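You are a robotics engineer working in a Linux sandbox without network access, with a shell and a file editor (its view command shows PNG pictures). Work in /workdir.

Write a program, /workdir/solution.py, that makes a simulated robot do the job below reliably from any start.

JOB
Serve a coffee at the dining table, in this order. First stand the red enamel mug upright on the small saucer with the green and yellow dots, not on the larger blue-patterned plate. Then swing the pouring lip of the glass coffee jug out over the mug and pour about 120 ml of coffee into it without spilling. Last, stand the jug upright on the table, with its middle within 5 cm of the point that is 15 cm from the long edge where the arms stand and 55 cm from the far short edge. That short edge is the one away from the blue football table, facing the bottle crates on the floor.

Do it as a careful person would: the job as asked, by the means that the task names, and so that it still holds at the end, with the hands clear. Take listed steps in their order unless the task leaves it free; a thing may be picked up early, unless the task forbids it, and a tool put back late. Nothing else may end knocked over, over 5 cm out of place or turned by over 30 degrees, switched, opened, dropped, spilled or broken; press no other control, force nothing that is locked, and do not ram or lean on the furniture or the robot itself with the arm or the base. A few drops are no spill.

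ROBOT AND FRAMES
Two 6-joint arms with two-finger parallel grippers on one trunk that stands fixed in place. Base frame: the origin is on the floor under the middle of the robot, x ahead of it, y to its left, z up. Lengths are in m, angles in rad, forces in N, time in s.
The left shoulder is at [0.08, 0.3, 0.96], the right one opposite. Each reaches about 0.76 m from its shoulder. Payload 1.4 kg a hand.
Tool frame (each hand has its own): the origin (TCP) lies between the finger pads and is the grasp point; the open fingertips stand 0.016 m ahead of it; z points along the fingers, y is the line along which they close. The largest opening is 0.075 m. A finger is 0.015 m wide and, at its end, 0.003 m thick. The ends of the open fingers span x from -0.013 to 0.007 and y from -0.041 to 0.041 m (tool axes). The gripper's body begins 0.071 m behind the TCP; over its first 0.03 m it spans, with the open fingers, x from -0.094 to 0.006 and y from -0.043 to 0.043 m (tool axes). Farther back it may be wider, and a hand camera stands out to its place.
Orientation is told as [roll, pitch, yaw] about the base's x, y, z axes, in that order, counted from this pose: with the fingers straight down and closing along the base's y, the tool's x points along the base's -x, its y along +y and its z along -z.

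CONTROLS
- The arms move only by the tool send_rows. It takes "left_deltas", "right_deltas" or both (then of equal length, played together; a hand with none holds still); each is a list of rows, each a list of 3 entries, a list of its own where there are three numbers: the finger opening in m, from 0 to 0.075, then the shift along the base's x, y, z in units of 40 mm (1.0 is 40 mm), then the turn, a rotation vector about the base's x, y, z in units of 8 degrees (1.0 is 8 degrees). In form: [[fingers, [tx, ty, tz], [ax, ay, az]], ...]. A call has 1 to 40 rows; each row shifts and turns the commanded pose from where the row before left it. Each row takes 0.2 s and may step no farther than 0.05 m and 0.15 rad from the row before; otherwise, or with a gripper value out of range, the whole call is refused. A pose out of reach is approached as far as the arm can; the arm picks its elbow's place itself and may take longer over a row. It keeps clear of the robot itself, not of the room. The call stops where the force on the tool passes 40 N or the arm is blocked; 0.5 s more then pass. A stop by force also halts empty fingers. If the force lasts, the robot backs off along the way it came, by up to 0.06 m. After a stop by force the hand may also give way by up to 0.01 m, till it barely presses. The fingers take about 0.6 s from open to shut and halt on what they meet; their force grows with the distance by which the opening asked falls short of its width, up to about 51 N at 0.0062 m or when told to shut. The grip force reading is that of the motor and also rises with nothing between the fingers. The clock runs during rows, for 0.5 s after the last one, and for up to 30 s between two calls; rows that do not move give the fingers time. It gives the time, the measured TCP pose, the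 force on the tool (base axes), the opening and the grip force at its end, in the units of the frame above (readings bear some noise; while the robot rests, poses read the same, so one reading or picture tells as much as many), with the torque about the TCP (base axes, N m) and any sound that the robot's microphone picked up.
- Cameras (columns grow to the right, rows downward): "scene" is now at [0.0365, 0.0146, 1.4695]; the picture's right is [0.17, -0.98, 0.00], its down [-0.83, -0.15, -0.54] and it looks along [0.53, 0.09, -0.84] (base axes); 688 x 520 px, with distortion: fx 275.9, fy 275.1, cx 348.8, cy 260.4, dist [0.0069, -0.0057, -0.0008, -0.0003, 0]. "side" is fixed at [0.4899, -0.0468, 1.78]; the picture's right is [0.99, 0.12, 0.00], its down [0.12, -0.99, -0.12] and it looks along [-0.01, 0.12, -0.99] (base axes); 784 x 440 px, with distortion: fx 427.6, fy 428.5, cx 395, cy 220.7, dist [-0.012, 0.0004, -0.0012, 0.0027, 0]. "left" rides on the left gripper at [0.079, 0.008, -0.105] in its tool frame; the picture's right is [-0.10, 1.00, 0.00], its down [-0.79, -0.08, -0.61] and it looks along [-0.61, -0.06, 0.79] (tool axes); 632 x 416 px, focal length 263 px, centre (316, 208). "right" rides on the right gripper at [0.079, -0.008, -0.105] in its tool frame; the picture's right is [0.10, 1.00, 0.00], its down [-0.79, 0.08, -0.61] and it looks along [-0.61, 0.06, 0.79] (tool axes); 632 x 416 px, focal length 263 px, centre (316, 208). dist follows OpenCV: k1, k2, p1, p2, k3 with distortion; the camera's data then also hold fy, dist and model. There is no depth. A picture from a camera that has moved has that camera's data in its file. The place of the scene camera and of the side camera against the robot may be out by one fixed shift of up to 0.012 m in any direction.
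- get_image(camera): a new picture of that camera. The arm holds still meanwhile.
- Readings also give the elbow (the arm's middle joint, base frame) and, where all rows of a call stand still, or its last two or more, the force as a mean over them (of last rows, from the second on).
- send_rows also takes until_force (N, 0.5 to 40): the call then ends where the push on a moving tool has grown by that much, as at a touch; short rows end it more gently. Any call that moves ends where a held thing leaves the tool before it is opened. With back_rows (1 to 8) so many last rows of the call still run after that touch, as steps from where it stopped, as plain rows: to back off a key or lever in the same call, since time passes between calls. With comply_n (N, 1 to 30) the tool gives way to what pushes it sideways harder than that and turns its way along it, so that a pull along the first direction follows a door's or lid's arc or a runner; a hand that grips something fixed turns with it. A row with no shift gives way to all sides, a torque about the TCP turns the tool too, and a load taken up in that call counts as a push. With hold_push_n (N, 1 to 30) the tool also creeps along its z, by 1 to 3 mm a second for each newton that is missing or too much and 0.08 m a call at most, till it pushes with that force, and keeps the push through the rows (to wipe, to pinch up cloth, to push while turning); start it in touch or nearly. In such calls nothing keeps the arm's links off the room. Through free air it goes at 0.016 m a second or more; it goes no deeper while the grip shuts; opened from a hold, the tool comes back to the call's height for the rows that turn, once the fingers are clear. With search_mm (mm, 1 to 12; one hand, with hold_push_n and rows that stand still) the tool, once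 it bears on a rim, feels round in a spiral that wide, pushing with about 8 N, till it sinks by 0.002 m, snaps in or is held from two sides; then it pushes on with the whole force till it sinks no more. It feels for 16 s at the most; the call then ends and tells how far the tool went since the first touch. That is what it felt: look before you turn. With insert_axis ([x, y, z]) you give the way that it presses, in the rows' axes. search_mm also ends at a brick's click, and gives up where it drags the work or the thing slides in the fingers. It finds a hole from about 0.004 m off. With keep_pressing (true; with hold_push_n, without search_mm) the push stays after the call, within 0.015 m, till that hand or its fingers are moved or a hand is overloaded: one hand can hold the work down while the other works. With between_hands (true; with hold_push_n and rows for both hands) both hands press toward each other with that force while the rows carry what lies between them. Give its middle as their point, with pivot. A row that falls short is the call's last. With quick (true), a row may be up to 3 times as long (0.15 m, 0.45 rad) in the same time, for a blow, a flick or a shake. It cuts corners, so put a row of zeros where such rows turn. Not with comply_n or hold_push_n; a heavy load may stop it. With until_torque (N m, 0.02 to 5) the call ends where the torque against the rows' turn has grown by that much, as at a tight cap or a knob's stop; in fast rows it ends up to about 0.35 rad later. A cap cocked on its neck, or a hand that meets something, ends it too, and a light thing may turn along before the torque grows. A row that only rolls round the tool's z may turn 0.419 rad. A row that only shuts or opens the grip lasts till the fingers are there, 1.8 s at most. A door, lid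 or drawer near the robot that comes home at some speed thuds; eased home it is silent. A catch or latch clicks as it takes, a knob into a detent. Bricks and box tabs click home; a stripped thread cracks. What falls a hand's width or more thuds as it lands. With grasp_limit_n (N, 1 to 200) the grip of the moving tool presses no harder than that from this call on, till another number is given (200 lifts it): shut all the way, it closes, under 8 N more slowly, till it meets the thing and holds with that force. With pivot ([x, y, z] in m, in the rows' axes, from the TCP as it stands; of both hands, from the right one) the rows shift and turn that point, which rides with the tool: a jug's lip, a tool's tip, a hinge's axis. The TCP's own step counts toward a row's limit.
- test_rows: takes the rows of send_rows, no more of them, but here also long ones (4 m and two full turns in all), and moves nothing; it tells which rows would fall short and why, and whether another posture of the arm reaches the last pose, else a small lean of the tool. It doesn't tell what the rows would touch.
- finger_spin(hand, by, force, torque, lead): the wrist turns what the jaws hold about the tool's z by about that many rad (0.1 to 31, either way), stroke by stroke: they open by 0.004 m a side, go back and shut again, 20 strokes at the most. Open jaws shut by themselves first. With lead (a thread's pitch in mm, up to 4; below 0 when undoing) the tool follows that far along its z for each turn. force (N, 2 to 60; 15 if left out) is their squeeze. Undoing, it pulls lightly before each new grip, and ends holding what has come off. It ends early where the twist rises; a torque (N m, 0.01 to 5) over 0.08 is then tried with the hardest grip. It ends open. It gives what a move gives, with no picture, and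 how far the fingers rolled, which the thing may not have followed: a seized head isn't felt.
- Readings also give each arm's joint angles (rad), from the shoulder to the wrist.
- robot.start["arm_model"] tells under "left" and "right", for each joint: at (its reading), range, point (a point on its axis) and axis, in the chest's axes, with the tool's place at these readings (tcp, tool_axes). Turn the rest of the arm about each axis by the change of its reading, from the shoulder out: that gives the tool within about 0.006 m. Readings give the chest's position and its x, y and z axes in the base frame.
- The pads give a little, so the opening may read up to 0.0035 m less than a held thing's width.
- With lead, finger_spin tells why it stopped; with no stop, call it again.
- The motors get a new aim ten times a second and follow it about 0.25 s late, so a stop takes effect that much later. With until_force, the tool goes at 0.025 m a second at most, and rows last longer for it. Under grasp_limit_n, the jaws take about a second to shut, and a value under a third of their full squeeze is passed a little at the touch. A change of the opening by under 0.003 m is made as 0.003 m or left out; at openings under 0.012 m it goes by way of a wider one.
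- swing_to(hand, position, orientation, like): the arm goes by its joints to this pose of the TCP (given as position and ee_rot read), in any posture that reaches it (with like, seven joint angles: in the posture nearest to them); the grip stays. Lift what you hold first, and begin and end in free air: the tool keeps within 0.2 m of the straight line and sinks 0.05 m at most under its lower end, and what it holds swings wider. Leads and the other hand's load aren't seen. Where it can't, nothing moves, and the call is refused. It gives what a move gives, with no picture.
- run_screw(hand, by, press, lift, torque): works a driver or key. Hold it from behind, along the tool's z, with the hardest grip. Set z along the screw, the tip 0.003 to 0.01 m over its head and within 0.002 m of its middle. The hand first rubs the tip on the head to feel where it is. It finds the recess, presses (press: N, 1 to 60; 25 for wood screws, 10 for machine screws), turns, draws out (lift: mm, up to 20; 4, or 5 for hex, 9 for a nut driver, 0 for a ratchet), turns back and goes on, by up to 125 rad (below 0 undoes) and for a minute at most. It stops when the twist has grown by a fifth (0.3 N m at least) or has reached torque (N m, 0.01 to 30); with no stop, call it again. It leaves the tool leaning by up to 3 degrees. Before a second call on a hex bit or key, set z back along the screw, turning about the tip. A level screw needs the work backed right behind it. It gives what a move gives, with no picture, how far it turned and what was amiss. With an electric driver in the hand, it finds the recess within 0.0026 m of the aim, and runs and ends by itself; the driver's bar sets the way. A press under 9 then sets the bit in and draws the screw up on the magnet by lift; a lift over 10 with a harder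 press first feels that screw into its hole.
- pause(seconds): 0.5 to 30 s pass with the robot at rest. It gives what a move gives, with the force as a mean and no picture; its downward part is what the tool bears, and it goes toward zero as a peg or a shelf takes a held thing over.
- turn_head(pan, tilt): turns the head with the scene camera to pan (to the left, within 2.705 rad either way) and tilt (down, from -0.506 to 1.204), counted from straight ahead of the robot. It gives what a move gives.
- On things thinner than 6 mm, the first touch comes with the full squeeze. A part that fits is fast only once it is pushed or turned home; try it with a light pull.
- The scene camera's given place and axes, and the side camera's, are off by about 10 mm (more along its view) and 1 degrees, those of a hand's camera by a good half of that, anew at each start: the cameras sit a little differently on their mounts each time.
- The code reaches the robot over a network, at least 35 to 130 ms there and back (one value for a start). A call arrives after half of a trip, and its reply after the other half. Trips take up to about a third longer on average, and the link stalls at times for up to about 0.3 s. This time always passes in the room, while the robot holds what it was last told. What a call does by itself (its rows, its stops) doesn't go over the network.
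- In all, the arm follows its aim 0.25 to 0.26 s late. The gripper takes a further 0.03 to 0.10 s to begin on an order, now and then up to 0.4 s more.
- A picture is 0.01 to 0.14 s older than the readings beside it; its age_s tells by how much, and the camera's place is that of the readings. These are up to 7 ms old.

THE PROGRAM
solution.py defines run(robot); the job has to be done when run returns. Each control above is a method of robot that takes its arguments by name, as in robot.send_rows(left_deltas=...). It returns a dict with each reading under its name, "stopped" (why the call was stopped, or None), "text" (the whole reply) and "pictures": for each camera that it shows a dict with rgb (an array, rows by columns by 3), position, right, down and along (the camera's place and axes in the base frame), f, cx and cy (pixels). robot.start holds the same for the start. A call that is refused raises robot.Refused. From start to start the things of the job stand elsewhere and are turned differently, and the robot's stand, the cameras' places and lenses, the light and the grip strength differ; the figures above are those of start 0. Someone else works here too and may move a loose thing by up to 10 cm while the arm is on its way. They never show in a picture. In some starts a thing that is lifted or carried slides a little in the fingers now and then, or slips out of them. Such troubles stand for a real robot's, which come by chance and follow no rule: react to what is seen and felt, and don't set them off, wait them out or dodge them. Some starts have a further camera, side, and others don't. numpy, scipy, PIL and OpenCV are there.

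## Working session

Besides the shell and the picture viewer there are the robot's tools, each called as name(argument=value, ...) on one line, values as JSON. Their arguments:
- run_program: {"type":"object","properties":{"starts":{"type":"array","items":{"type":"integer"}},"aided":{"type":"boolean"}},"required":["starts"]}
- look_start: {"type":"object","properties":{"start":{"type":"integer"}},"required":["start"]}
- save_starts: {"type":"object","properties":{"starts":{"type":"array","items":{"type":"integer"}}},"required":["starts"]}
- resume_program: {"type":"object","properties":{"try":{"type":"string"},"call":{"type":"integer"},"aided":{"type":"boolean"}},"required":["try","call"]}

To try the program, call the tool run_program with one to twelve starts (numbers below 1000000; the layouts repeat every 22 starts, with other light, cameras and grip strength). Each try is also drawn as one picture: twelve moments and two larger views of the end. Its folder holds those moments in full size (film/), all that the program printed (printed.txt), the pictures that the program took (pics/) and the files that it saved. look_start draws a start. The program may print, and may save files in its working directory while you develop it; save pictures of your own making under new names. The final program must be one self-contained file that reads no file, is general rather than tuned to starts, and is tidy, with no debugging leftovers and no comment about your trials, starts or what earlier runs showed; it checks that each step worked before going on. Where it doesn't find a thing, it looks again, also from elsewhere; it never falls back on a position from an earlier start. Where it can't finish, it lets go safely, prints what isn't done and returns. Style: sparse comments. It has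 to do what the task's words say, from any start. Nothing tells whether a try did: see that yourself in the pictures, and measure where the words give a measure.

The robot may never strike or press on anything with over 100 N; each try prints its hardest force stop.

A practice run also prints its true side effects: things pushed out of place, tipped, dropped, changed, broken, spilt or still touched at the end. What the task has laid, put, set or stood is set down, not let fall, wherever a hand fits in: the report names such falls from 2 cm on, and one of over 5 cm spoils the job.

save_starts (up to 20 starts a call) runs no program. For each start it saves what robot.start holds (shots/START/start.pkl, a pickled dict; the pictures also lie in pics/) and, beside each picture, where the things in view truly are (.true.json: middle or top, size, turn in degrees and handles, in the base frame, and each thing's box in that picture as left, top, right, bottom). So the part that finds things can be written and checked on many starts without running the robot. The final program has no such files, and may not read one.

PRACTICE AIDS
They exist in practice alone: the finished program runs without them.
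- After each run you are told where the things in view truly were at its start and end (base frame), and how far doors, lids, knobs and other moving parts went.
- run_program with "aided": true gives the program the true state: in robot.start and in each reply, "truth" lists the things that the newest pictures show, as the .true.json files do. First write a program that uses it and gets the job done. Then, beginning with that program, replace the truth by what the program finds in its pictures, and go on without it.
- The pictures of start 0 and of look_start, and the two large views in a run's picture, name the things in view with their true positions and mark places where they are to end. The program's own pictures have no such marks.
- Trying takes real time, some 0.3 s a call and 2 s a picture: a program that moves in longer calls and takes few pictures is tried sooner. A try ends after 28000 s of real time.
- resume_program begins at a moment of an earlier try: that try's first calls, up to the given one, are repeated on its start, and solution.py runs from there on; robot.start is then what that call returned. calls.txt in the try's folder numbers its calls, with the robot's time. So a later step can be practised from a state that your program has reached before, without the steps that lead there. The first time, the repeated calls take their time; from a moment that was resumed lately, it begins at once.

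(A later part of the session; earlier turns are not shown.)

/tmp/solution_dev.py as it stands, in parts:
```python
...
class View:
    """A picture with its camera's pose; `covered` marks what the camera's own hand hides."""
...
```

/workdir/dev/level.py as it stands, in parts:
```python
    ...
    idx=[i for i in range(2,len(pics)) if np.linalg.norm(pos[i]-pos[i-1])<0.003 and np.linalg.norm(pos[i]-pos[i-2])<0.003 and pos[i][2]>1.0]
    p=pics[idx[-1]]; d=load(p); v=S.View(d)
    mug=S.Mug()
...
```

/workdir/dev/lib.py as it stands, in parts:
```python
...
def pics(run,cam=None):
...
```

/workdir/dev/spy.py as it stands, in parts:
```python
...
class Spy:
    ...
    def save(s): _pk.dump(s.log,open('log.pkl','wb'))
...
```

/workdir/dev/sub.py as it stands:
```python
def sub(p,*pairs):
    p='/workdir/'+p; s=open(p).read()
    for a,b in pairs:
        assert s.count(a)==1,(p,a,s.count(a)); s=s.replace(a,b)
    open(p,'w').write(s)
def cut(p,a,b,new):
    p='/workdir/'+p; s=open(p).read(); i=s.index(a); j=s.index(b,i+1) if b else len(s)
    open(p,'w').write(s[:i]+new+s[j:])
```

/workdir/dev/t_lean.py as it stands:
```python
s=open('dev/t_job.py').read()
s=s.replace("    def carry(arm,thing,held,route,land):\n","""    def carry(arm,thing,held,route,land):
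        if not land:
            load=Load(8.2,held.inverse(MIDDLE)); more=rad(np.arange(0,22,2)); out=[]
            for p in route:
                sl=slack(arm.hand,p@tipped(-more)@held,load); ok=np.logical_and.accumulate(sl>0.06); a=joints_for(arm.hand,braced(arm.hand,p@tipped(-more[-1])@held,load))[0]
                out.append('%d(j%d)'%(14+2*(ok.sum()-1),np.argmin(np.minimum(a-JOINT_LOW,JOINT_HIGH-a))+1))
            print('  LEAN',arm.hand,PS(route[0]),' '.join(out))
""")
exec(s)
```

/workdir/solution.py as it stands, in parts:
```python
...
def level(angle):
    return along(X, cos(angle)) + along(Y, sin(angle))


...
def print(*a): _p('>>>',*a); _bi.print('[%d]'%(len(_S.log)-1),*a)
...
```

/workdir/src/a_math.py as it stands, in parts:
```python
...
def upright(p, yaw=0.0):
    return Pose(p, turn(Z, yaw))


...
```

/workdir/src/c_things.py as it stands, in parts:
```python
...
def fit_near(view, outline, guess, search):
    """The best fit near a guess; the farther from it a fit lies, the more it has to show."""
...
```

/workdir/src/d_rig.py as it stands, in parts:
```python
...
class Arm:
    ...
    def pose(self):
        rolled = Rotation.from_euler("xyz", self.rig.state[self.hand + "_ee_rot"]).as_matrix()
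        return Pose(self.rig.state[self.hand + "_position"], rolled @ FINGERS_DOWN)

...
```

resume_program(try="076_start160", call=80, aided=true)

```text
start 160: the program ran to its end; ended at 197 s after 5 calls; force stops 0; side effects: coffee maker jug tipped; spilled 235 ml or g; something was spilt; picture: runs/104_start160/film.png
truly, at the start (base frame, m): enamel mug middle [0.62, 0.31, 0.799], turned 22.0 degrees; painted saucer middle [0.525, 0.087, 0.772], turned 150.0 degrees; coffee jug middle [0.556, -0.18, 0.812], turned 146.0 degrees; dining table top [0.85, -0.1, 0.76], turned 0.0 degrees; four-six domino middle [0.573, -0.475, 0.765], turned 146.0 degrees; six-six domino middle [0.652, -0.464, 0.765], turned -169.0 degrees; blank-one domino middle [0.578, -0.556, 0.765], turned -111.0 degrees; blue-rimmed glass middle [0.675, 0.52, 0.818], turned 10.0 degrees; one-three domino middle [0.66, -0.548, 0.765], turned 95.0 degrees; blank-two domino middle [0.735, -0.468, 0.765], turned 143.0 degrees; one-two domino middle [0.586, -0.636, 0.765], turned 72.0 degrees; three-four domino middle [0.736, -0.55, 0.765], turned 100.0 degrees; two-five domino middle [0.663, -0.633, 0.765], turned 116.0 degrees
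truly, at the end (base frame, m): enamel mug middle [0.531, 0.074, 0.807], turned -23.0 degrees; painted saucer middle [0.525, 0.087, 0.772], turned 150.0 degrees; coffee jug middle [0.543, -0.169, 0.805], turned -136.0 degrees; dining table top [0.85, -0.1, 0.76], turned 0.0 degrees; four-six domino middle [0.573, -0.475, 0.765], turned 146.0 degrees; blank-one domino middle [0.578, -0.556, 0.765], turned -111.0 degrees
[18] the mug is not where it was expected
[81] the jug has swung down in the fingers
[85] Not done: the coffee is not poured
[85] Not done: the jug is not in its place
[85] END cpu 26 ml [] 0
```

```bash
cd /workdir && ./mk && timeout 550 python dev/t_lean.py 2>&1 | grep "LEAN\|TROUBLE\|Error" | cut -c1-150
```

```text
  LEAN right (0.61 -0.06 130) 26(j4) 28(j4) 26(j4) 22(j4) 22(j4) 20(j4) 20(j4) 20(j4) 20(j4) 20(j4) 20(j4) 20(j4)
  LEAN right (0.60 -0.17 110) 22(j4) 24(j4) 20(j4) 18(j4) 18(j4) 18(j4) 20(j4) 20(j4) 20(j4) 20(j4) 22(j4) 22(j4)
  LEAN right (0.62 -0.17 110) 26(j4) 26(j4) 24(j4) 24(j4) 22(j4) 22(j4) 24(j4) 24(j4) 24(j4) 22(j4) 22(j4) 22(j4)
  LEAN right (0.61 -0.17 110) 24(j4) 24(j4) 24(j4) 22(j4) 22(j4) 22(j4) 24(j4) 24(j4) 24(j4) 24(j4) 24(j4) 24(j4)
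  LEAN right (0.58 -0.41 87) 18(j4) 24(j4) 22(j4) 22(j4) 20(j4) 20(j4) 22(j4) 22(j4) 22(j4) 20(j4) 18(j4) 18(j4)
  LEAN right (0.71 -0.26 50) 22(j4) 22(j4) 22(j4) 20(j4) 20(j4) 20(j4) 20(j4) 22(j4) 22(j4) 24(j4) 26(j4) 28(j4)
  LEAN right (0.66 -0.38 80) 28(j4) 28(j4) 24(j4) 22(j4) 20(j4) 20(j4) 20(j4) 18(j4) 18(j4) 18(j4) 18(j4) 18(j4)
  LEAN right (0.64 -0.18 39) 22(j4) 22(j4) 24(j4) 28(j4) 30(j4) 32(j4) 34(j4) 34(j4) 34(j4) 34(j4) 34(j4) 34(j4)
  LEAN left (0.56 -0.18 -110) 34(j4) 34(j4) 32(j4) 28(j4) 24(j4) 22(j4) 22(j4) 22(j4) 20(j4) 20(j4) 18(j4) 18(j4)
  LEAN left (0.55 -0.16 -85) 26(j4) 26(j4) 26(j4) 24(j4) 24(j4) 24(j4) 26(j4) 24(j4) 24(j4) 24(j4) 22(j4) 20(j4)
  LEAN right (0.59 -0.03 130) 24(j4) 30(j4) 28(j4) 26(j4) 26(j4) 24(j4) 24(j4) 24(j4) 22(j4) 20(j4) 20(j4) 18(j4)
  LEAN left (0.60 -0.21 -90) 34(j4) 34(j4) 34(j4) 34(j4) 34(j4) 34(j4) 34(j4) 34(j4) 32(j4) 30(j4) 28(j4) 26(j4)
  LEAN right (0.71 -0.15 33) 30(j4) 30(j4) 28(j4) 26(j4) 24(j4) 22(j4) 22(j4) 22(j4) 22(j4) 22(j4) 22(j4) 24(j4)
```

```bash
cd /workdir && ./mk && mkdir -p old/src12 && cp src/*.py old/src12/ && awk 'length>120' solution.py | wc -l && grep -c "pickle\|open(" solution.py; sed -n '/def swung_down/,/def watch_mug/p' solution.py; python - <<'E'
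exec(open('dev/sub.py').read())
sub('dev/level.py',("    p=pics[idx[-1]];","    if not idx: print(r[5:],'no pour'); continue\n    p=pics[idx[-1]];"))
E
```

```text
0
0
    def swung_down(self, arm, held):
        """Whether the jug has come to hang by the handle's long bar, which relieves the wrist at the same opening."""
        if step(arm.pose, arm.aim)[1] @ (arm.aim @ held.inverse).R[:, 1] < rad(5) or arm.wedged > rad(10):
            return False
        view = arm.look()
        return fit_near(view, jug_handle, view.hand @ held.inverse, JUST_GRIPPED).quality < 0.26

    def lay_jug(self, arm, held, over):
        """Such a jug cannot be stood up. Lay it with its handle leaning inward, lest it roll off the table."""
        print("the jug has swung down in the fingers")
        self.toppled, arm.load = True, Load(self.jug.weight / 2, 0 * Z)
        stands, costs = free_stands(self.room, self.jug, self.jug.pose.p)
        lying = stands @ leaned(held, 0, rad(45)) + 0.03 * Z
        costs += 9 * apart(stands, self.jug.pose) + abs(wrap(stands.yaw - over.yaw))
        costs += sum(strain(slack(arm.hand, arm.own(lying @ held) + rise * Z) / 0.2) for rise in (0, 0.1))
        self.carry(arm, self.jug, held, lying[costs.argmin()] + [0.1 * Z, 0 * Z], True)
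        self.travel(arm, parked(arm))

    def watch_mug(self, watcher):
```

run_program(starts=[216,217,218,219,220,221,222,223,224,225,226,227])

```text
start 216: the program ran to its end; ended at 195 s after 99 calls; force stops 0; side effects: none; picture: runs/105_start216/film.png
truly, at the start (base frame, m): enamel mug middle [0.639, 0.245, 0.799], turned -7.0 degrees; painted saucer middle [0.532, -0.026, 0.772], turned -122.0 degrees; coffee jug middle [0.517, -0.297, 0.812], turned -99.0 degrees; four-six domino middle [0.573, -0.525, 0.765], turned 146.0 degrees; blue-rimmed glass middle [0.675, 0.47, 0.818], turned 10.0 degrees; six-six domino middle [0.652, -0.514, 0.765], turned -169.0 degrees; blank-one domino middle [0.578, -0.606, 0.765], turned -111.0 degrees; one-three domino middle [0.66, -0.598, 0.765], turned 95.0 degrees; green chilli sauce bottle middle [0.791, 0.18, 0.837], turned -90.0 degrees; blank-two domino middle [0.735, -0.518, 0.765], turned 143.0 degrees; one-two domino middle [0.586, -0.686, 0.765], turned 72.0 degrees
truly, at the end (base frame, m): enamel mug middle [0.539, -0.035, 0.807], turned -4.0 degrees; painted saucer middle [0.532, -0.026, 0.772], turned -122.0 degrees; coffee jug middle [0.587, -0.328, 0.812], turned 12.0 degrees; dining table top [0.85, -0.15, 0.76], turned 0.0 degrees; four-six domino middle [0.573, -0.525, 0.765], turned 146.0 degrees; blank-one domino middle [0.578, -0.606, 0.765], turned -111.0 degrees

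start 217: the program ran to its end; ended at 175 s after 83 calls; force stops 0; side effects: none; picture: runs/105_start217/film.png
truly, at the start (base frame, m): enamel mug middle [0.585, 0.147, 0.799], turned -97.0 degrees; painted saucer middle [0.459, -0.161, 0.772], turned -123.0 degrees; coffee jug middle [0.57, -0.466, 0.812], turned -3.0 degrees; dining table top [0.8, -0.35, 0.76], turned 0.0 degrees; blue-rimmed glass middle [0.625, 0.27, 0.818], turned 10.0 degrees; palm basket middle [0.8, -0.195, 0.796], turned 0.0 degrees; tostada middle [0.8, -0.195, 0.783], turned -180.0 degrees; tostada middle [0.8, -0.195, 0.779], turned 0.0 degrees; tostada middle [0.8, -0.195, 0.775], turned 36.0 degrees; tostada middle [0.8, -0.195, 0.771], turned -144.0 degrees
truly, at the end (base frame, m): enamel mug middle [0.437, -0.17, 0.807], turned -165.0 degrees; painted saucer middle [0.459, -0.161, 0.772], turned -123.0 degrees; coffee jug middle [0.522, -0.54, 0.812], turned -12.0 degrees; dining table top [0.8, -0.35, 0.76], turned 0.0 degrees; four-six domino middle [0.523, -0.725, 0.765], turned 146.0 degrees
the mug is not where it was expected

start 218: the program ran to its end; ended at 262 s after 134 calls; force stops 0; side effects: none; picture: runs/105_start218/film.png
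truly, at the start (base frame, m): enamel mug middle [0.522, -0.006, 0.799], turned -1.0 degrees; painted saucer middle [0.486, -0.161, 0.772], turned 69.0 degrees; coffee jug middle [0.467, -0.447, 0.812], turned 173.0 degrees; dining table top [0.8, -0.2, 0.76], turned 0.0 degrees; blue-rimmed glass middle [0.625, 0.42, 0.818], turned 10.0 degrees; four-six domino middle [0.523, -0.575, 0.765], turned 146.0 degrees; six-six domino middle [0.602, -0.564, 0.765], turned -169.0 degrees; blank-one domino middle [0.528, -0.656, 0.765], turned -111.0 degrees; blank-two domino middle [0.685, -0.568, 0.765], turned 143.0 degrees; citronella candle middle [0.8, 0.25, 0.802], turned 0.0 degrees; palm basket middle [0.8, -0.239, 0.796], turned 0.0 degrees; tostada middle [0.8, -0.239, 0.783], turned -180.0 degrees; one-three domino middle [0.61, -0.648, 0.765], turned 95.0 degrees
truly, at the end (base frame, m): enamel mug middle [0.499, -0.167, 0.807], turned -1.0 degrees; painted saucer middle [0.486, -0.161, 0.772], turned 69.0 degrees; coffee jug middle [0.532, -0.375, 0.812], turned -1.0 degrees; dining table top [0.8, -0.2, 0.76], turned 0.0 degrees; four-six domino middle [0.523, -0.575, 0.765], turned 146.0 degrees; blank-one domino middle [0.528, -0.656, 0.765], turned -111.0 degrees
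the right arm stopped: stopped in row 25 (right hand): the held thing left the tool; the commanded pose is now the measured one
the right arm stopped: stopped in row 15 (right hand): the held thing left the tool; the commanded pose is now the measured one

start 219: the program ran to its end; ended at 185 s after 99 calls; force stops 0; side effects: none; picture: runs/105_start219/film.png
truly, at the start (base frame, m): enamel mug middle [0.607, 0.286, 0.799], turned -71.0 degrees; painted saucer middle [0.546, 0.055, 0.772], turned -82.0 degrees; coffee jug middle [0.594, -0.184, 0.812], turned -28.0 degrees; dining table top [0.9, -0.05, 0.76], turned 0.0 degrees; blank-one domino middle [0.628, -0.506, 0.765], turned -111.0 degrees; six-six domino middle [0.702, -0.414, 0.765], turned -169.0 degrees; one-three domino middle [0.71, -0.498, 0.765], turned 95.0 degrees; one-two domino middle [0.636, -0.586, 0.765], turned 72.0 degrees; green chilli sauce bottle middle [0.808, 0.28, 0.837], turned -90.0 degrees; blank-two domino middle [0.785, -0.418, 0.765], turned 143.0 degrees; blue-rimmed glass middle [0.725, 0.57, 0.818], turned 10.0 degrees; two-five domino middle [0.713, -0.583, 0.765], turned 116.0 degrees; two-six domino middle [0.625, -0.668, 0.765], turned 58.0 degrees
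truly, at the end (base frame, m): enamel mug middle [0.559, 0.05, 0.807], turned -3.0 degrees; painted saucer middle [0.546, 0.055, 0.772], turned -82.0 degrees; coffee jug middle [0.648, -0.224, 0.812], turned 33.0 degrees; dining table top [0.9, -0.05, 0.76], turned 0.0 degrees

start 220: the program ran to its end; ended at 144 s after 72 calls; force stops 0; side effects: none; picture: runs/105_start220/film.png
truly, at the start (base frame, m): enamel mug middle [0.479, 0.267, 0.799], turned -42.0 degrees; painted saucer middle [0.509, 0.034, 0.772], turned -30.0 degrees; coffee jug middle [0.663, -0.167, 0.812], turned -56.0 degrees; dining table top [0.813, 0.177, 0.76], turned 45.0 degrees; green chilli sauce bottle middle [0.558, 0.388, 0.837], turned -45.0 degrees; citronella candle middle [0.495, 0.495, 0.802], turned 45.0 degrees; blue-rimmed glass middle [0.251, 0.491, 0.818], turned 55.0 degrees; palm basket middle [0.721, 0.226, 0.796], turned 45.0 degrees; tostada middle [0.721, 0.225, 0.783], turned -135.0 degrees; tostada middle [0.72, 0.225, 0.779], turned 45.0 degrees; tostada middle [0.721, 0.225, 0.775], turned 81.0 degrees; tostada middle [0.72, 0.226, 0.771], turned -99.0 degrees
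truly, at the end (base frame, m): enamel mug middle [0.52, 0.036, 0.807], turned 32.0 degrees; painted saucer middle [0.509, 0.034, 0.772], turned -30.0 degrees; coffee jug middle [0.738, -0.153, 0.812], turned -21.0 degrees; dining table top [0.813, 0.177, 0.76], turned 45.0 degrees; blue-rimmed glass middle [0.251, 0.491, 0.818], turned 55.0 degrees; citronella candle middle [0.495, 0.495, 0.802], turned 45.0 degrees; green chilli sauce bottle middle [0.558, 0.388, 0.837], turned -45.0 degrees; blue-rimmed glass middle [0.499, 0.739, 0.818], turned -136.0 degrees

start 221: the program ran to its end; ended at 231 s after 119 calls; force stops 0; side effects: plato was pushed out of place; picture: runs/105_start221/film.png
truly, at the start (base frame, m): enamel mug middle [0.534, 0.272, 0.799], turned 64.0 degrees; painted saucer middle [0.551, 0.085, 0.772], turned -96.0 degrees; coffee jug middle [0.558, -0.121, 0.812], turned -1.0 degrees; dining table top [0.9, -0.05, 0.76], turned 0.0 degrees; four-six domino middle [0.623, -0.425, 0.765], turned 146.0 degrees; blank-one domino middle [0.628, -0.506, 0.765], turned -111.0 degrees; six-six domino middle [0.702, -0.414, 0.765], turned -169.0 degrees; one-three domino middle [0.71, -0.498, 0.765], turned 95.0 degrees; one-two domino middle [0.636, -0.586, 0.765], turned 72.0 degrees; green chilli sauce bottle middle [0.781, 0.28, 0.837], turned -90.0 degrees; blank-two domino middle [0.785, -0.418, 0.765], turned 143.0 degrees; blue-rimmed glass middle [0.725, 0.57, 0.818], turned 10.0 degrees; two-five domino middle [0.713, -0.583, 0.765], turned 116.0 degrees; two-six domino middle [0.625, -0.668, 0.765], turned 58.0 degrees
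truly, at the end (base frame, m): enamel mug middle [0.557, 0.01, 0.807], turned 11.0 degrees; painted saucer middle [0.551, 0.011, 0.772], turned -102.0 degrees; coffee jug middle [0.62, -0.232, 0.812], turned 30.0 degrees; dining table top [0.9, -0.05, 0.76], turned 0.0 degrees
the saucer has been moved

start 222: the program ran to its end; ended at 261 s after 172 calls; force stops 0; side effects: coffee maker jug tipped; spilled 280 ml or g; coffee maker jug was dropped, not set down; something was spilt; picture: runs/105_start222/film.png
truly, at the start (base frame, m): enamel mug middle [0.516, 0.253, 0.799], turned -177.0 degrees; painted saucer middle [0.576, -0.089, 0.772], turned -133.0 degrees; coffee jug middle [0.666, -0.274, 0.812], turned -89.0 degrees; dining table top [0.85, -0.15, 0.76], turned 0.0 degrees; four-six domino middle [0.573, -0.525, 0.765], turned 146.0 degrees; blue-rimmed glass middle [0.675, 0.47, 0.818], turned 10.0 degrees; six-six domino middle [0.652, -0.514, 0.765], turned -169.0 degrees; blank-one domino middle [0.578, -0.606, 0.765], turned -111.0 degrees; one-three domino middle [0.66, -0.598, 0.765], turned 95.0 degrees
truly, at the end (base frame, m): enamel mug middle [0.559, -0.095, 0.807], turned -178.0 degrees; painted saucer middle [0.576, -0.089, 0.772], turned -133.0 degrees; coffee jug middle [0.65, -0.455, 0.805], turned 144.0 degrees; dining table top [0.85, -0.15, 0.76], turned 0.0 degrees; four-six domino middle [0.573, -0.525, 0.765], turned 146.0 degrees; blank-one domino middle [0.578, -0.606, 0.765], turned -111.0 degrees
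the right arm stopped: stopped in row 6 (right hand): the arm was blocked; the commanded pose is now the measured one
the right arm fell short with its load
the right arm fell short with its load
the load has slipped in the right hand
the jug is not to be seen on the table
the jug is not to be seen on the table
the jug is not to be seen on the table
the jug is not to be seen on the table
the jug is not to be seen on the table
the jug is not to be seen on the table
the jug is not to be seen on the table
the jug is not to be seen on the table
the jug is not to be seen on the table
Not done: the coffee is not poured
Not done: the jug is not in its place

start 223: the program ran to its end; ended at 289 s after 148 calls; force stops 0; side effects: none; picture: runs/105_start223/film.png
truly, at the start (base frame, m): enamel mug middle [0.653, 0.267, 0.799], turned 140.0 degrees; painted saucer middle [0.543, -0.04, 0.772], turned 166.0 degrees; coffee jug middle [0.5, -0.261, 0.812], turned -151.0 degrees; dining table top [0.85, -0.15, 0.76], turned 0.0 degrees; four-six domino middle [0.573, -0.525, 0.765], turned 146.0 degrees; blue-rimmed glass middle [0.675, 0.47, 0.818], turned 10.0 degrees; six-six domino middle [0.652, -0.514, 0.765], turned -169.0 degrees; blank-one domino middle [0.578, -0.606, 0.765], turned -111.0 degrees; one-three domino middle [0.66, -0.598, 0.765], turned 95.0 degrees; blank-two domino middle [0.735, -0.518, 0.765], turned 143.0 degrees; one-two domino middle [0.586, -0.686, 0.765], turned 72.0 degrees
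truly, at the end (base frame, m): enamel mug middle [0.522, -0.044, 0.807], turned 175.0 degrees; painted saucer middle [0.543, -0.04, 0.772], turned 167.0 degrees; coffee jug middle [0.571, -0.33, 0.812], turned -81.0 degrees; dining table top [0.85, -0.15, 0.76], turned 0.0 degrees; four-six domino middle [0.573, -0.525, 0.765], turned 146.0 degrees; blank-one domino middle [0.578, -0.606, 0.765], turned -111.0 degrees
the load has slipped in the right hand

start 224: the program ran to its end; ended at 201 s after 99 calls; force stops 0; side effects: none; picture: runs/105_start224/film.png
truly, at the start (base frame, m): enamel mug middle [0.631, 0.414, 0.799], turned -62.0 degrees; painted saucer middle [0.533, 0.186, 0.772], turned -159.0 degrees; coffee jug middle [0.682, -0.104, 0.812], turned 77.0 degrees; dining table top [0.85, 0.0, 0.76], turned 0.0 degrees; four-six domino middle [0.573, -0.375, 0.765], turned 146.0 degrees; blank-one domino middle [0.578, -0.456, 0.765], turned -111.0 degrees; six-six domino middle [0.652, -0.364, 0.765], turned -169.0 degrees; one-three domino middle [0.66, -0.448, 0.765], turned 95.0 degrees; one-two domino middle [0.586, -0.536, 0.765], turned 72.0 degrees; blank-two domino middle [0.735, -0.368, 0.765], turned 143.0 degrees; two-five domino middle [0.663, -0.533, 0.765], turned 116.0 degrees; two-six domino middle [0.575, -0.618, 0.765], turned 58.0 degrees; three-four domino middle [0.736, -0.45, 0.765], turned 100.0 degrees; blue-rimmed glass middle [0.675, 0.62, 0.818], turned 10.0 degrees; three-three domino middle [0.814, -0.367, 0.765], turned 149.0 degrees; two-two domino middle [0.666, -0.627, 0.765], turned -17.0 degrees
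truly, at the end (base frame, m): enamel mug middle [0.548, 0.174, 0.807], turned -6.0 degrees; painted saucer middle [0.533, 0.186, 0.772], turned -159.0 degrees; coffee jug middle [0.575, -0.151, 0.812], turned -150.0 degrees; dining table top [0.85, 0.0, 0.76], turned 0.0 degrees; blank-one domino middle [0.578, -0.456, 0.765], turned -111.0 degrees; four-six domino middle [0.573, -0.375, 0.765], turned 146.0 degrees; one-two domino middle [0.586, -0.536, 0.765], turned 72.0 degrees; two-six domino middle [0.575, -0.618, 0.765], turned 58.0 degrees

start 225: the program ran to its end; ended at 313 s after 161 calls; force stops 0; side effects: none; picture: runs/105_start225/film.png
truly, at the start (base frame, m): enamel mug middle [0.539, 0.303, 0.799], turned -49.0 degrees; painted saucer middle [0.556, 0.112, 0.772], turned -117.0 degrees; coffee jug middle [0.627, -0.161, 0.812], turned 55.0 degrees; dining table top [0.9, -0.05, 0.76], turned 0.0 degrees; four-six domino middle [0.623, -0.425, 0.765], turned 146.0 degrees; blank-one domino middle [0.628, -0.506, 0.765], turned -111.0 degrees; six-six domino middle [0.702, -0.414, 0.765], turned -169.0 degrees; one-three domino middle [0.71, -0.498, 0.765], turned 95.0 degrees; one-two domino middle [0.636, -0.586, 0.765], turned 72.0 degrees; blank-two domino middle [0.785, -0.418, 0.765], turned 143.0 degrees; blue-rimmed glass middle [0.725, 0.57, 0.818], turned 10.0 degrees; two-five domino middle [0.713, -0.583, 0.765], turned 116.0 degrees; two-six domino middle [0.625, -0.668, 0.765], turned 58.0 degrees
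truly, at the end (base frame, m): enamel mug middle [0.567, 0.106, 0.807], turned -7.0 degrees; painted saucer middle [0.556, 0.112, 0.772], turned -117.0 degrees; coffee jug middle [0.615, -0.207, 0.812], turned -156.0 degrees; dining table top [0.9, -0.05, 0.76], turned 0.0 degrees

start 226: the program ran to its end; ended at 247 s after 120 calls; force stops 0; side effects: none; picture: runs/105_start226/film.png
truly, at the start (base frame, m): enamel mug middle [0.62, 0.31, 0.799], turned 22.0 degrees; painted saucer middle [0.525, 0.087, 0.772], turned 150.0 degrees; coffee jug middle [0.556, -0.18, 0.812], turned 146.0 degrees; dining table top [0.85, -0.1, 0.76], turned 0.0 degrees; four-six domino middle [0.573, -0.475, 0.765], turned 146.0 degrees; six-six domino middle [0.652, -0.464, 0.765], turned -169.0 degrees; blank-one domino middle [0.578, -0.556, 0.765], turned -111.0 degrees; blue-rimmed glass middle [0.675, 0.52, 0.818], turned 10.0 degrees; one-three domino middle [0.66, -0.548, 0.765], turned 95.0 degrees; one-two domino middle [0.586, -0.636, 0.765], turned 72.0 degrees; two-five domino middle [0.663, -0.633, 0.765], turned 116.0 degrees
truly, at the end (base frame, m): enamel mug middle [0.538, 0.084, 0.807], turned 16.0 degrees; painted saucer middle [0.525, 0.087, 0.772], turned 150.0 degrees; coffee jug middle [0.591, -0.285, 0.812], turned 21.0 degrees; dining table top [0.85, -0.1, 0.76], turned 0.0 degrees; four-six domino middle [0.573, -0.475, 0.765], turned 146.0 degrees; blank-one domino middle [0.578, -0.556, 0.765], turned -111.0 degrees
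the mug is not where it was expected

start 227: the program ran to its end; ended at 256 s after 141 calls; force stops 0; side effects: none; picture: runs/105_start227/film.png
truly, at the start (base frame, m): enamel mug middle [0.528, 0.284, 0.799], turned -92.0 degrees; painted saucer middle [0.553, 0.043, 0.772], turned -14.0 degrees; coffee jug middle [0.616, -0.261, 0.812], turned -128.0 degrees; four-six domino middle [0.623, -0.525, 0.765], turned 146.0 degrees; blue-rimmed glass middle [0.725, 0.47, 0.818], turned 10.0 degrees; blank-one domino middle [0.628, -0.606, 0.765], turned -111.0 degrees; green chilli sauce bottle middle [0.781, 0.18, 0.837], turned -90.0 degrees; one-three domino middle [0.71, -0.598, 0.765], turned 95.0 degrees
truly, at the end (base frame, m): enamel mug middle [0.536, 0.032, 0.807], turned -170.0 degrees; painted saucer middle [0.553, 0.043, 0.772], turned -14.0 degrees; coffee jug middle [0.624, -0.332, 0.812], turned 17.0 degrees
the right arm stopped: stopped in row 9 (right hand): the held thing left the tool; the commanded pose is now the measured one
```

```bash
cd /workdir && cat > dev/pics.py <<'E'
# pics.py run n1 n2 ...: montage of a try's own pictures
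import sys,glob
from PIL import Image, ImageDraw
fs=[glob.glob('%s/pics/%03d_*.png'%(sys.argv[1],int(n)))[0] for n in sys.argv[2:]]
cols=2 if len(fs) in(2,4) else 3 if len(fs)<10 else 4; w=1500//cols if cols>2 else 690; h=int(w*0.757)
M=Image.new('RGB',(w*cols,h*((len(fs)+cols-1)//cols)))
for i,f in enumerate(fs):
    im=Image.open(f).convert('RGB')
    if 'scene' not in f: im=im.rotate(180)
    im=im.resize((w,int(im.height*w/im.width)),Image.BICUBIC); ImageDraw.Draw(im).text((3,3),f.split('/')[-1],fill=(255,255,0)); M.paste(im,(w*(i%cols),h*(i//cols)))
M.save('v/a.png')
E
for r in 105_start221 105_start222; do ls runs/$r/pics | grep png | tr '\n' ' '; echo; done; sed -n 10,60p runs/105_start221/calls.txt | tr '\n' ';'; echo; sed -n 55,95p runs/105_start222/calls.txt | tr '\n' ';'
```

```text
000_left.png 000_right.png 000_scene.png 000_side.png 001_left.png 003_left.png 005_left.png 006_right.png 009_right.png 011_right.png 013_scene.png 014_scene.png 017_left.png 020_left.png 023_left.png 027_left.png 030_left.png 034_right.png 042_scene.png 045_left.png 049_left.png 053_left.png 055_left.png 057_left.png 061_right.png 066_right.png 075_scene.png 078_right.png 081_right.png 086_right.png 090_right.png 093_right.png 100_scene.png 103_right.png 107_right.png 109_right.png 114_right.png 116_right.png 121_left.png 124_left.png 126_left.png 128_left.png 131_left.png 133_left.png 135_left.png 144_scene.png 
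000_left.png 000_right.png 000_scene.png 000_side.png 001_left.png 003_left.png 005_left.png 006_right.png 009_right.png 011_right.png 013_scene.png 014_scene.png 017_left.png 020_left.png 025_left.png 028_left.png 031_left.png 035_right.png 038_right.png 047_scene.png 050_right.png 054_right.png 058_right.png 062_right.png 065_right.png 072_scene.png 075_right.png 078_right.png 083_right.png 085_right.png 087_right.png 102_scene.png 104_scene.png 106_scene.png 108_scene.png 110_scene.png 113_scene.png 115_scene.png 117_scene.png 119_scene.png 121_scene.png 123_scene.png 125_scene.png 127_scene.png 129_scene.png 131_scene.png 133_scene.png 135_scene.png 137_scene.png 139_scene.png 141_scene.png 143_scene.png 145_scene.png 147_scene.png 149_scene.png 151_scene.png 153_scene.png 155_scene.png 157_scene.png 159_scene.png 161_scene.png 163_scene.png 165_scene.png 167_scene.png 169_scene.png 171_scene.png 173_scene.png 175_scene.png 177_scene.png 179_scene.png 181_scene.png 183_scene.png 185_scene.png 187_scene.png 189_scene.png 191_scene.png 
10 8.7 s get_image;11 10.5 s turn_head;12 10.6 s get_image;13 11.3 s get_image;14 17.2 s send_rows;15 17.2 s get_image;16 20.2 s send_rows;17 21.1 s send_rows;18 21.2 s get_image;19 23.2 s send_rows;20 23.2 s get_image;21 24.6 s send_rows;22 25.5 s send_rows;23 26.5 s send_rows;24 26.6 s get_image;25 28.5 s send_rows;26 28.6 s get_image;27 34.6 s send_rows;28 39.4 s send_rows;29 39.4 s get_image;30 46.9 s send_rows;31 48.4 s send_rows;32 50.6 s send_rows;33 53.9 s send_rows;34 58.5 s send_rows;35 58.5 s get_image;36 65.6 s send_rows;37 65.7 s get_image;38 68.2 s send_rows;39 69.2 s send_rows;40 70.2 s send_rows;41 70.2 s get_image;42 72.0 s send_rows;43 73.0 s send_rows;44 73.0 s get_image;45 74.6 s send_rows;46 74.7 s get_image;47 76.7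 s send_rows;48 76.8 s get_image;49 82.9 s send_rows;50 86.8 s send_rows;51 86.8 s get_image;52 90.5 s send_rows;53 91.5 s send_rows;54 92.4 s send_rows;55 92.5 s get_image;56 93.9 s send_rows;57 95.1 s send_rows;58 96.7 s send_rows;59 98.9 s send_rows;60 103.7 s send_rows;
55 91.5 s send_rows;56 93.0 s send_rows;57 95.2 s send_rows;58 98.8 s send_rows;59 98.9 s get_image;60 107.1 s send_rows;61 107.1 s get_image;62 110.0 s send_rows;63 110.9 s send_rows;64 111.0 s get_image;65 112.9 s send_rows;66 113.9 s send_rows;67 114.8 s send_rows;68 114.9 s get_image;69 116.2 s send_rows;70 116.3 s get_image;71 118.3 s send_rows;72 118.3 s get_image;73 125.2 s send_rows;74 131.3 s send_rows;75 133.9 s send_rows;76 136.3 s send_rows;77 142.3 s send_rows;78 145.5 s send_rows;79 146.6 s send_rows;80 148.1 s send_rows;81 149.5 s send_rows;82 154.2 s send_rows;83 154.2 s get_image;84 157.6 s turn_head;85 157.6 s get_image;86 159.5 s turn_head;87 159.6 s get_image;88 161.7 s turn_head;89 161.8 s get_image;90 164.0 s turn_head;91 164.0 s get_image;92 165.9 s send_rows;93 167.4 s turn_head;94 167.5 s get_image;95 170.5 s turn_head;
```

```bash
cd /workdir && python dev/pics.py runs/105_start221 14 17 30 34 42 45
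```

```text
(no output)
```

View /workdir/v/a.png

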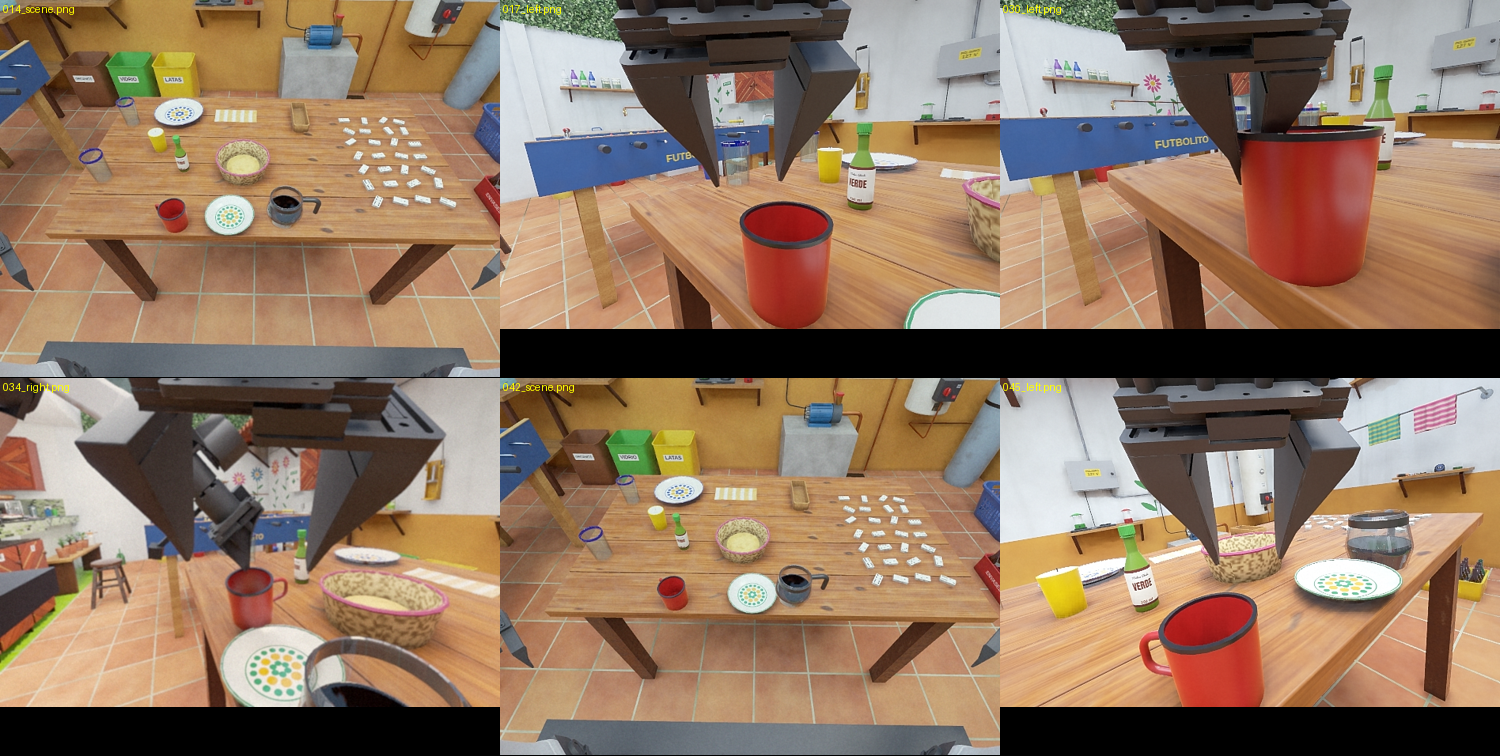

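```bash
cd /workdir && python - <<'E'
from PIL import Image
import json,sys,numpy as np
sys.path.insert(0,'.'); import solution as S
def load(p):
    d=json.load(open(p[:-4]+'.json')); d['rgb']=np.array(Image.open(p).convert('RGB')); return d
ims=[]
for n,box in (('034_right',(200,150,460,400)),('061_right',None)):
    p='runs/105_start221/pics/'+n+'.png'; im=Image.open(p).convert('RGB').rotate(180)
    ims.append(im.crop(box or (180,120,440,370)).resize((728,700),Image.BICUBIC))
    v=S.View(load(p))
    for name,body,g in (('mug',S.mug_body,[0.551,0.085 if n[:3]=='034' else 0.011,0.79]),('saucer',S.saucer_body,[0.551,0.011,0.76])):
        f=S.fit_near(v,body,S.upright(g),S.FIRST_LOOK); print(n,name,np.round(f.pose.p,3),'tilt %.0f q %.2f'%(np.degrees(f.pose.tilt),f.quality))
M=Image.new('RGB',(1456,700)); M.paste(ims[0],(0,0)); M.paste(ims[1],(728,0)); M.save('v/a.png')
E
```

```text
034_right mug [0.562 0.128 0.791] tilt 16 q 0.65
034_right saucer [0.559 0.006 0.776] tilt 6 q 0.51
061_right mug [0.544 0.017 0.838] tilt 6 q 0.50
061_right saucer [0.546 0.008 0.785] tilt 5 q 0.47
```

View /workdir/v/a.png

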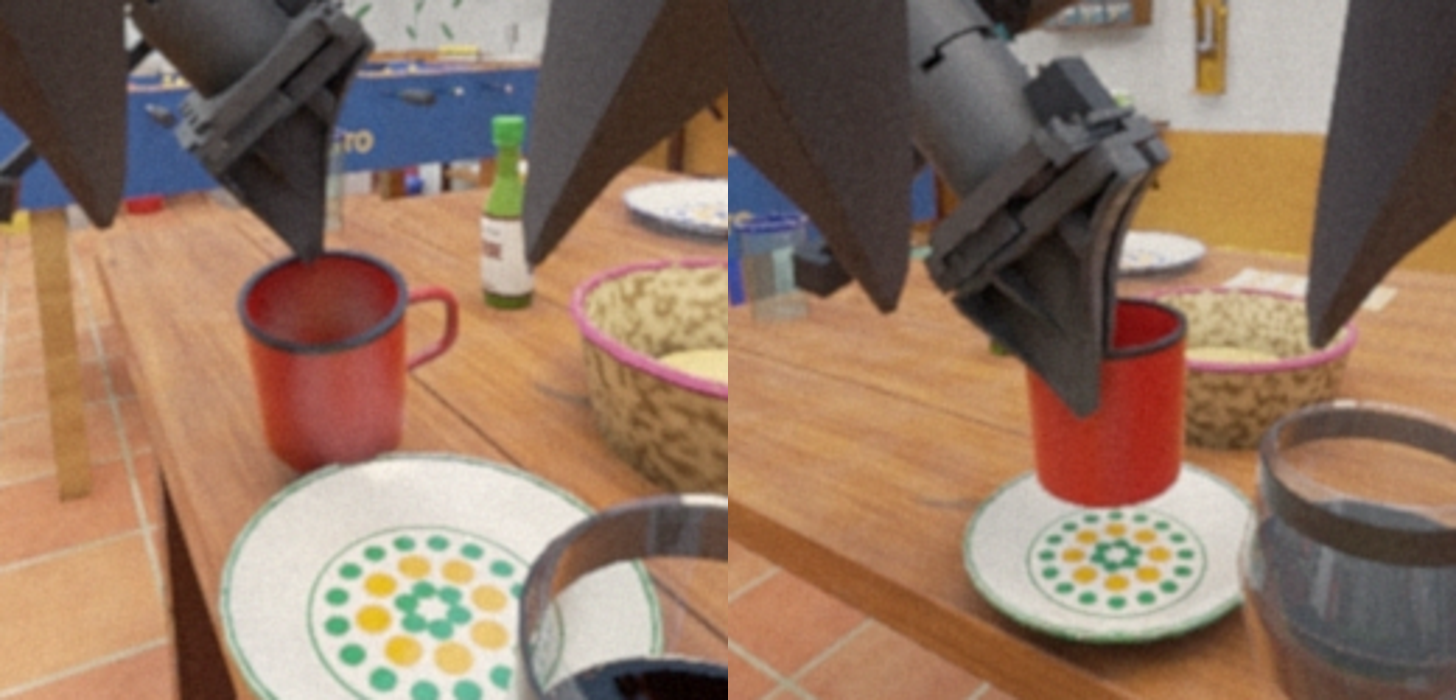

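```bash
cd /workdir && python dev/pics.py runs/105_start222 72 85 87 102; ls runs/105_start222/film; cat runs/105_start222/printed.txt | head -5
```

```text
00_0s.png
01_46s.png
02_99s.png
03_154s.png
04_175s.png
05_194s.png
06_215s.png
07_225s.png
08_234s.png
09_244s.png
10_254s.png
11_261s.png
the right arm stopped: stopped in row 6 (right hand): the arm was blocked; the commanded pose is now the measured one
the right arm fell short with its load
the right arm fell short with its load
the load has slipped in the right hand
the jug is not to be seen on the table
```

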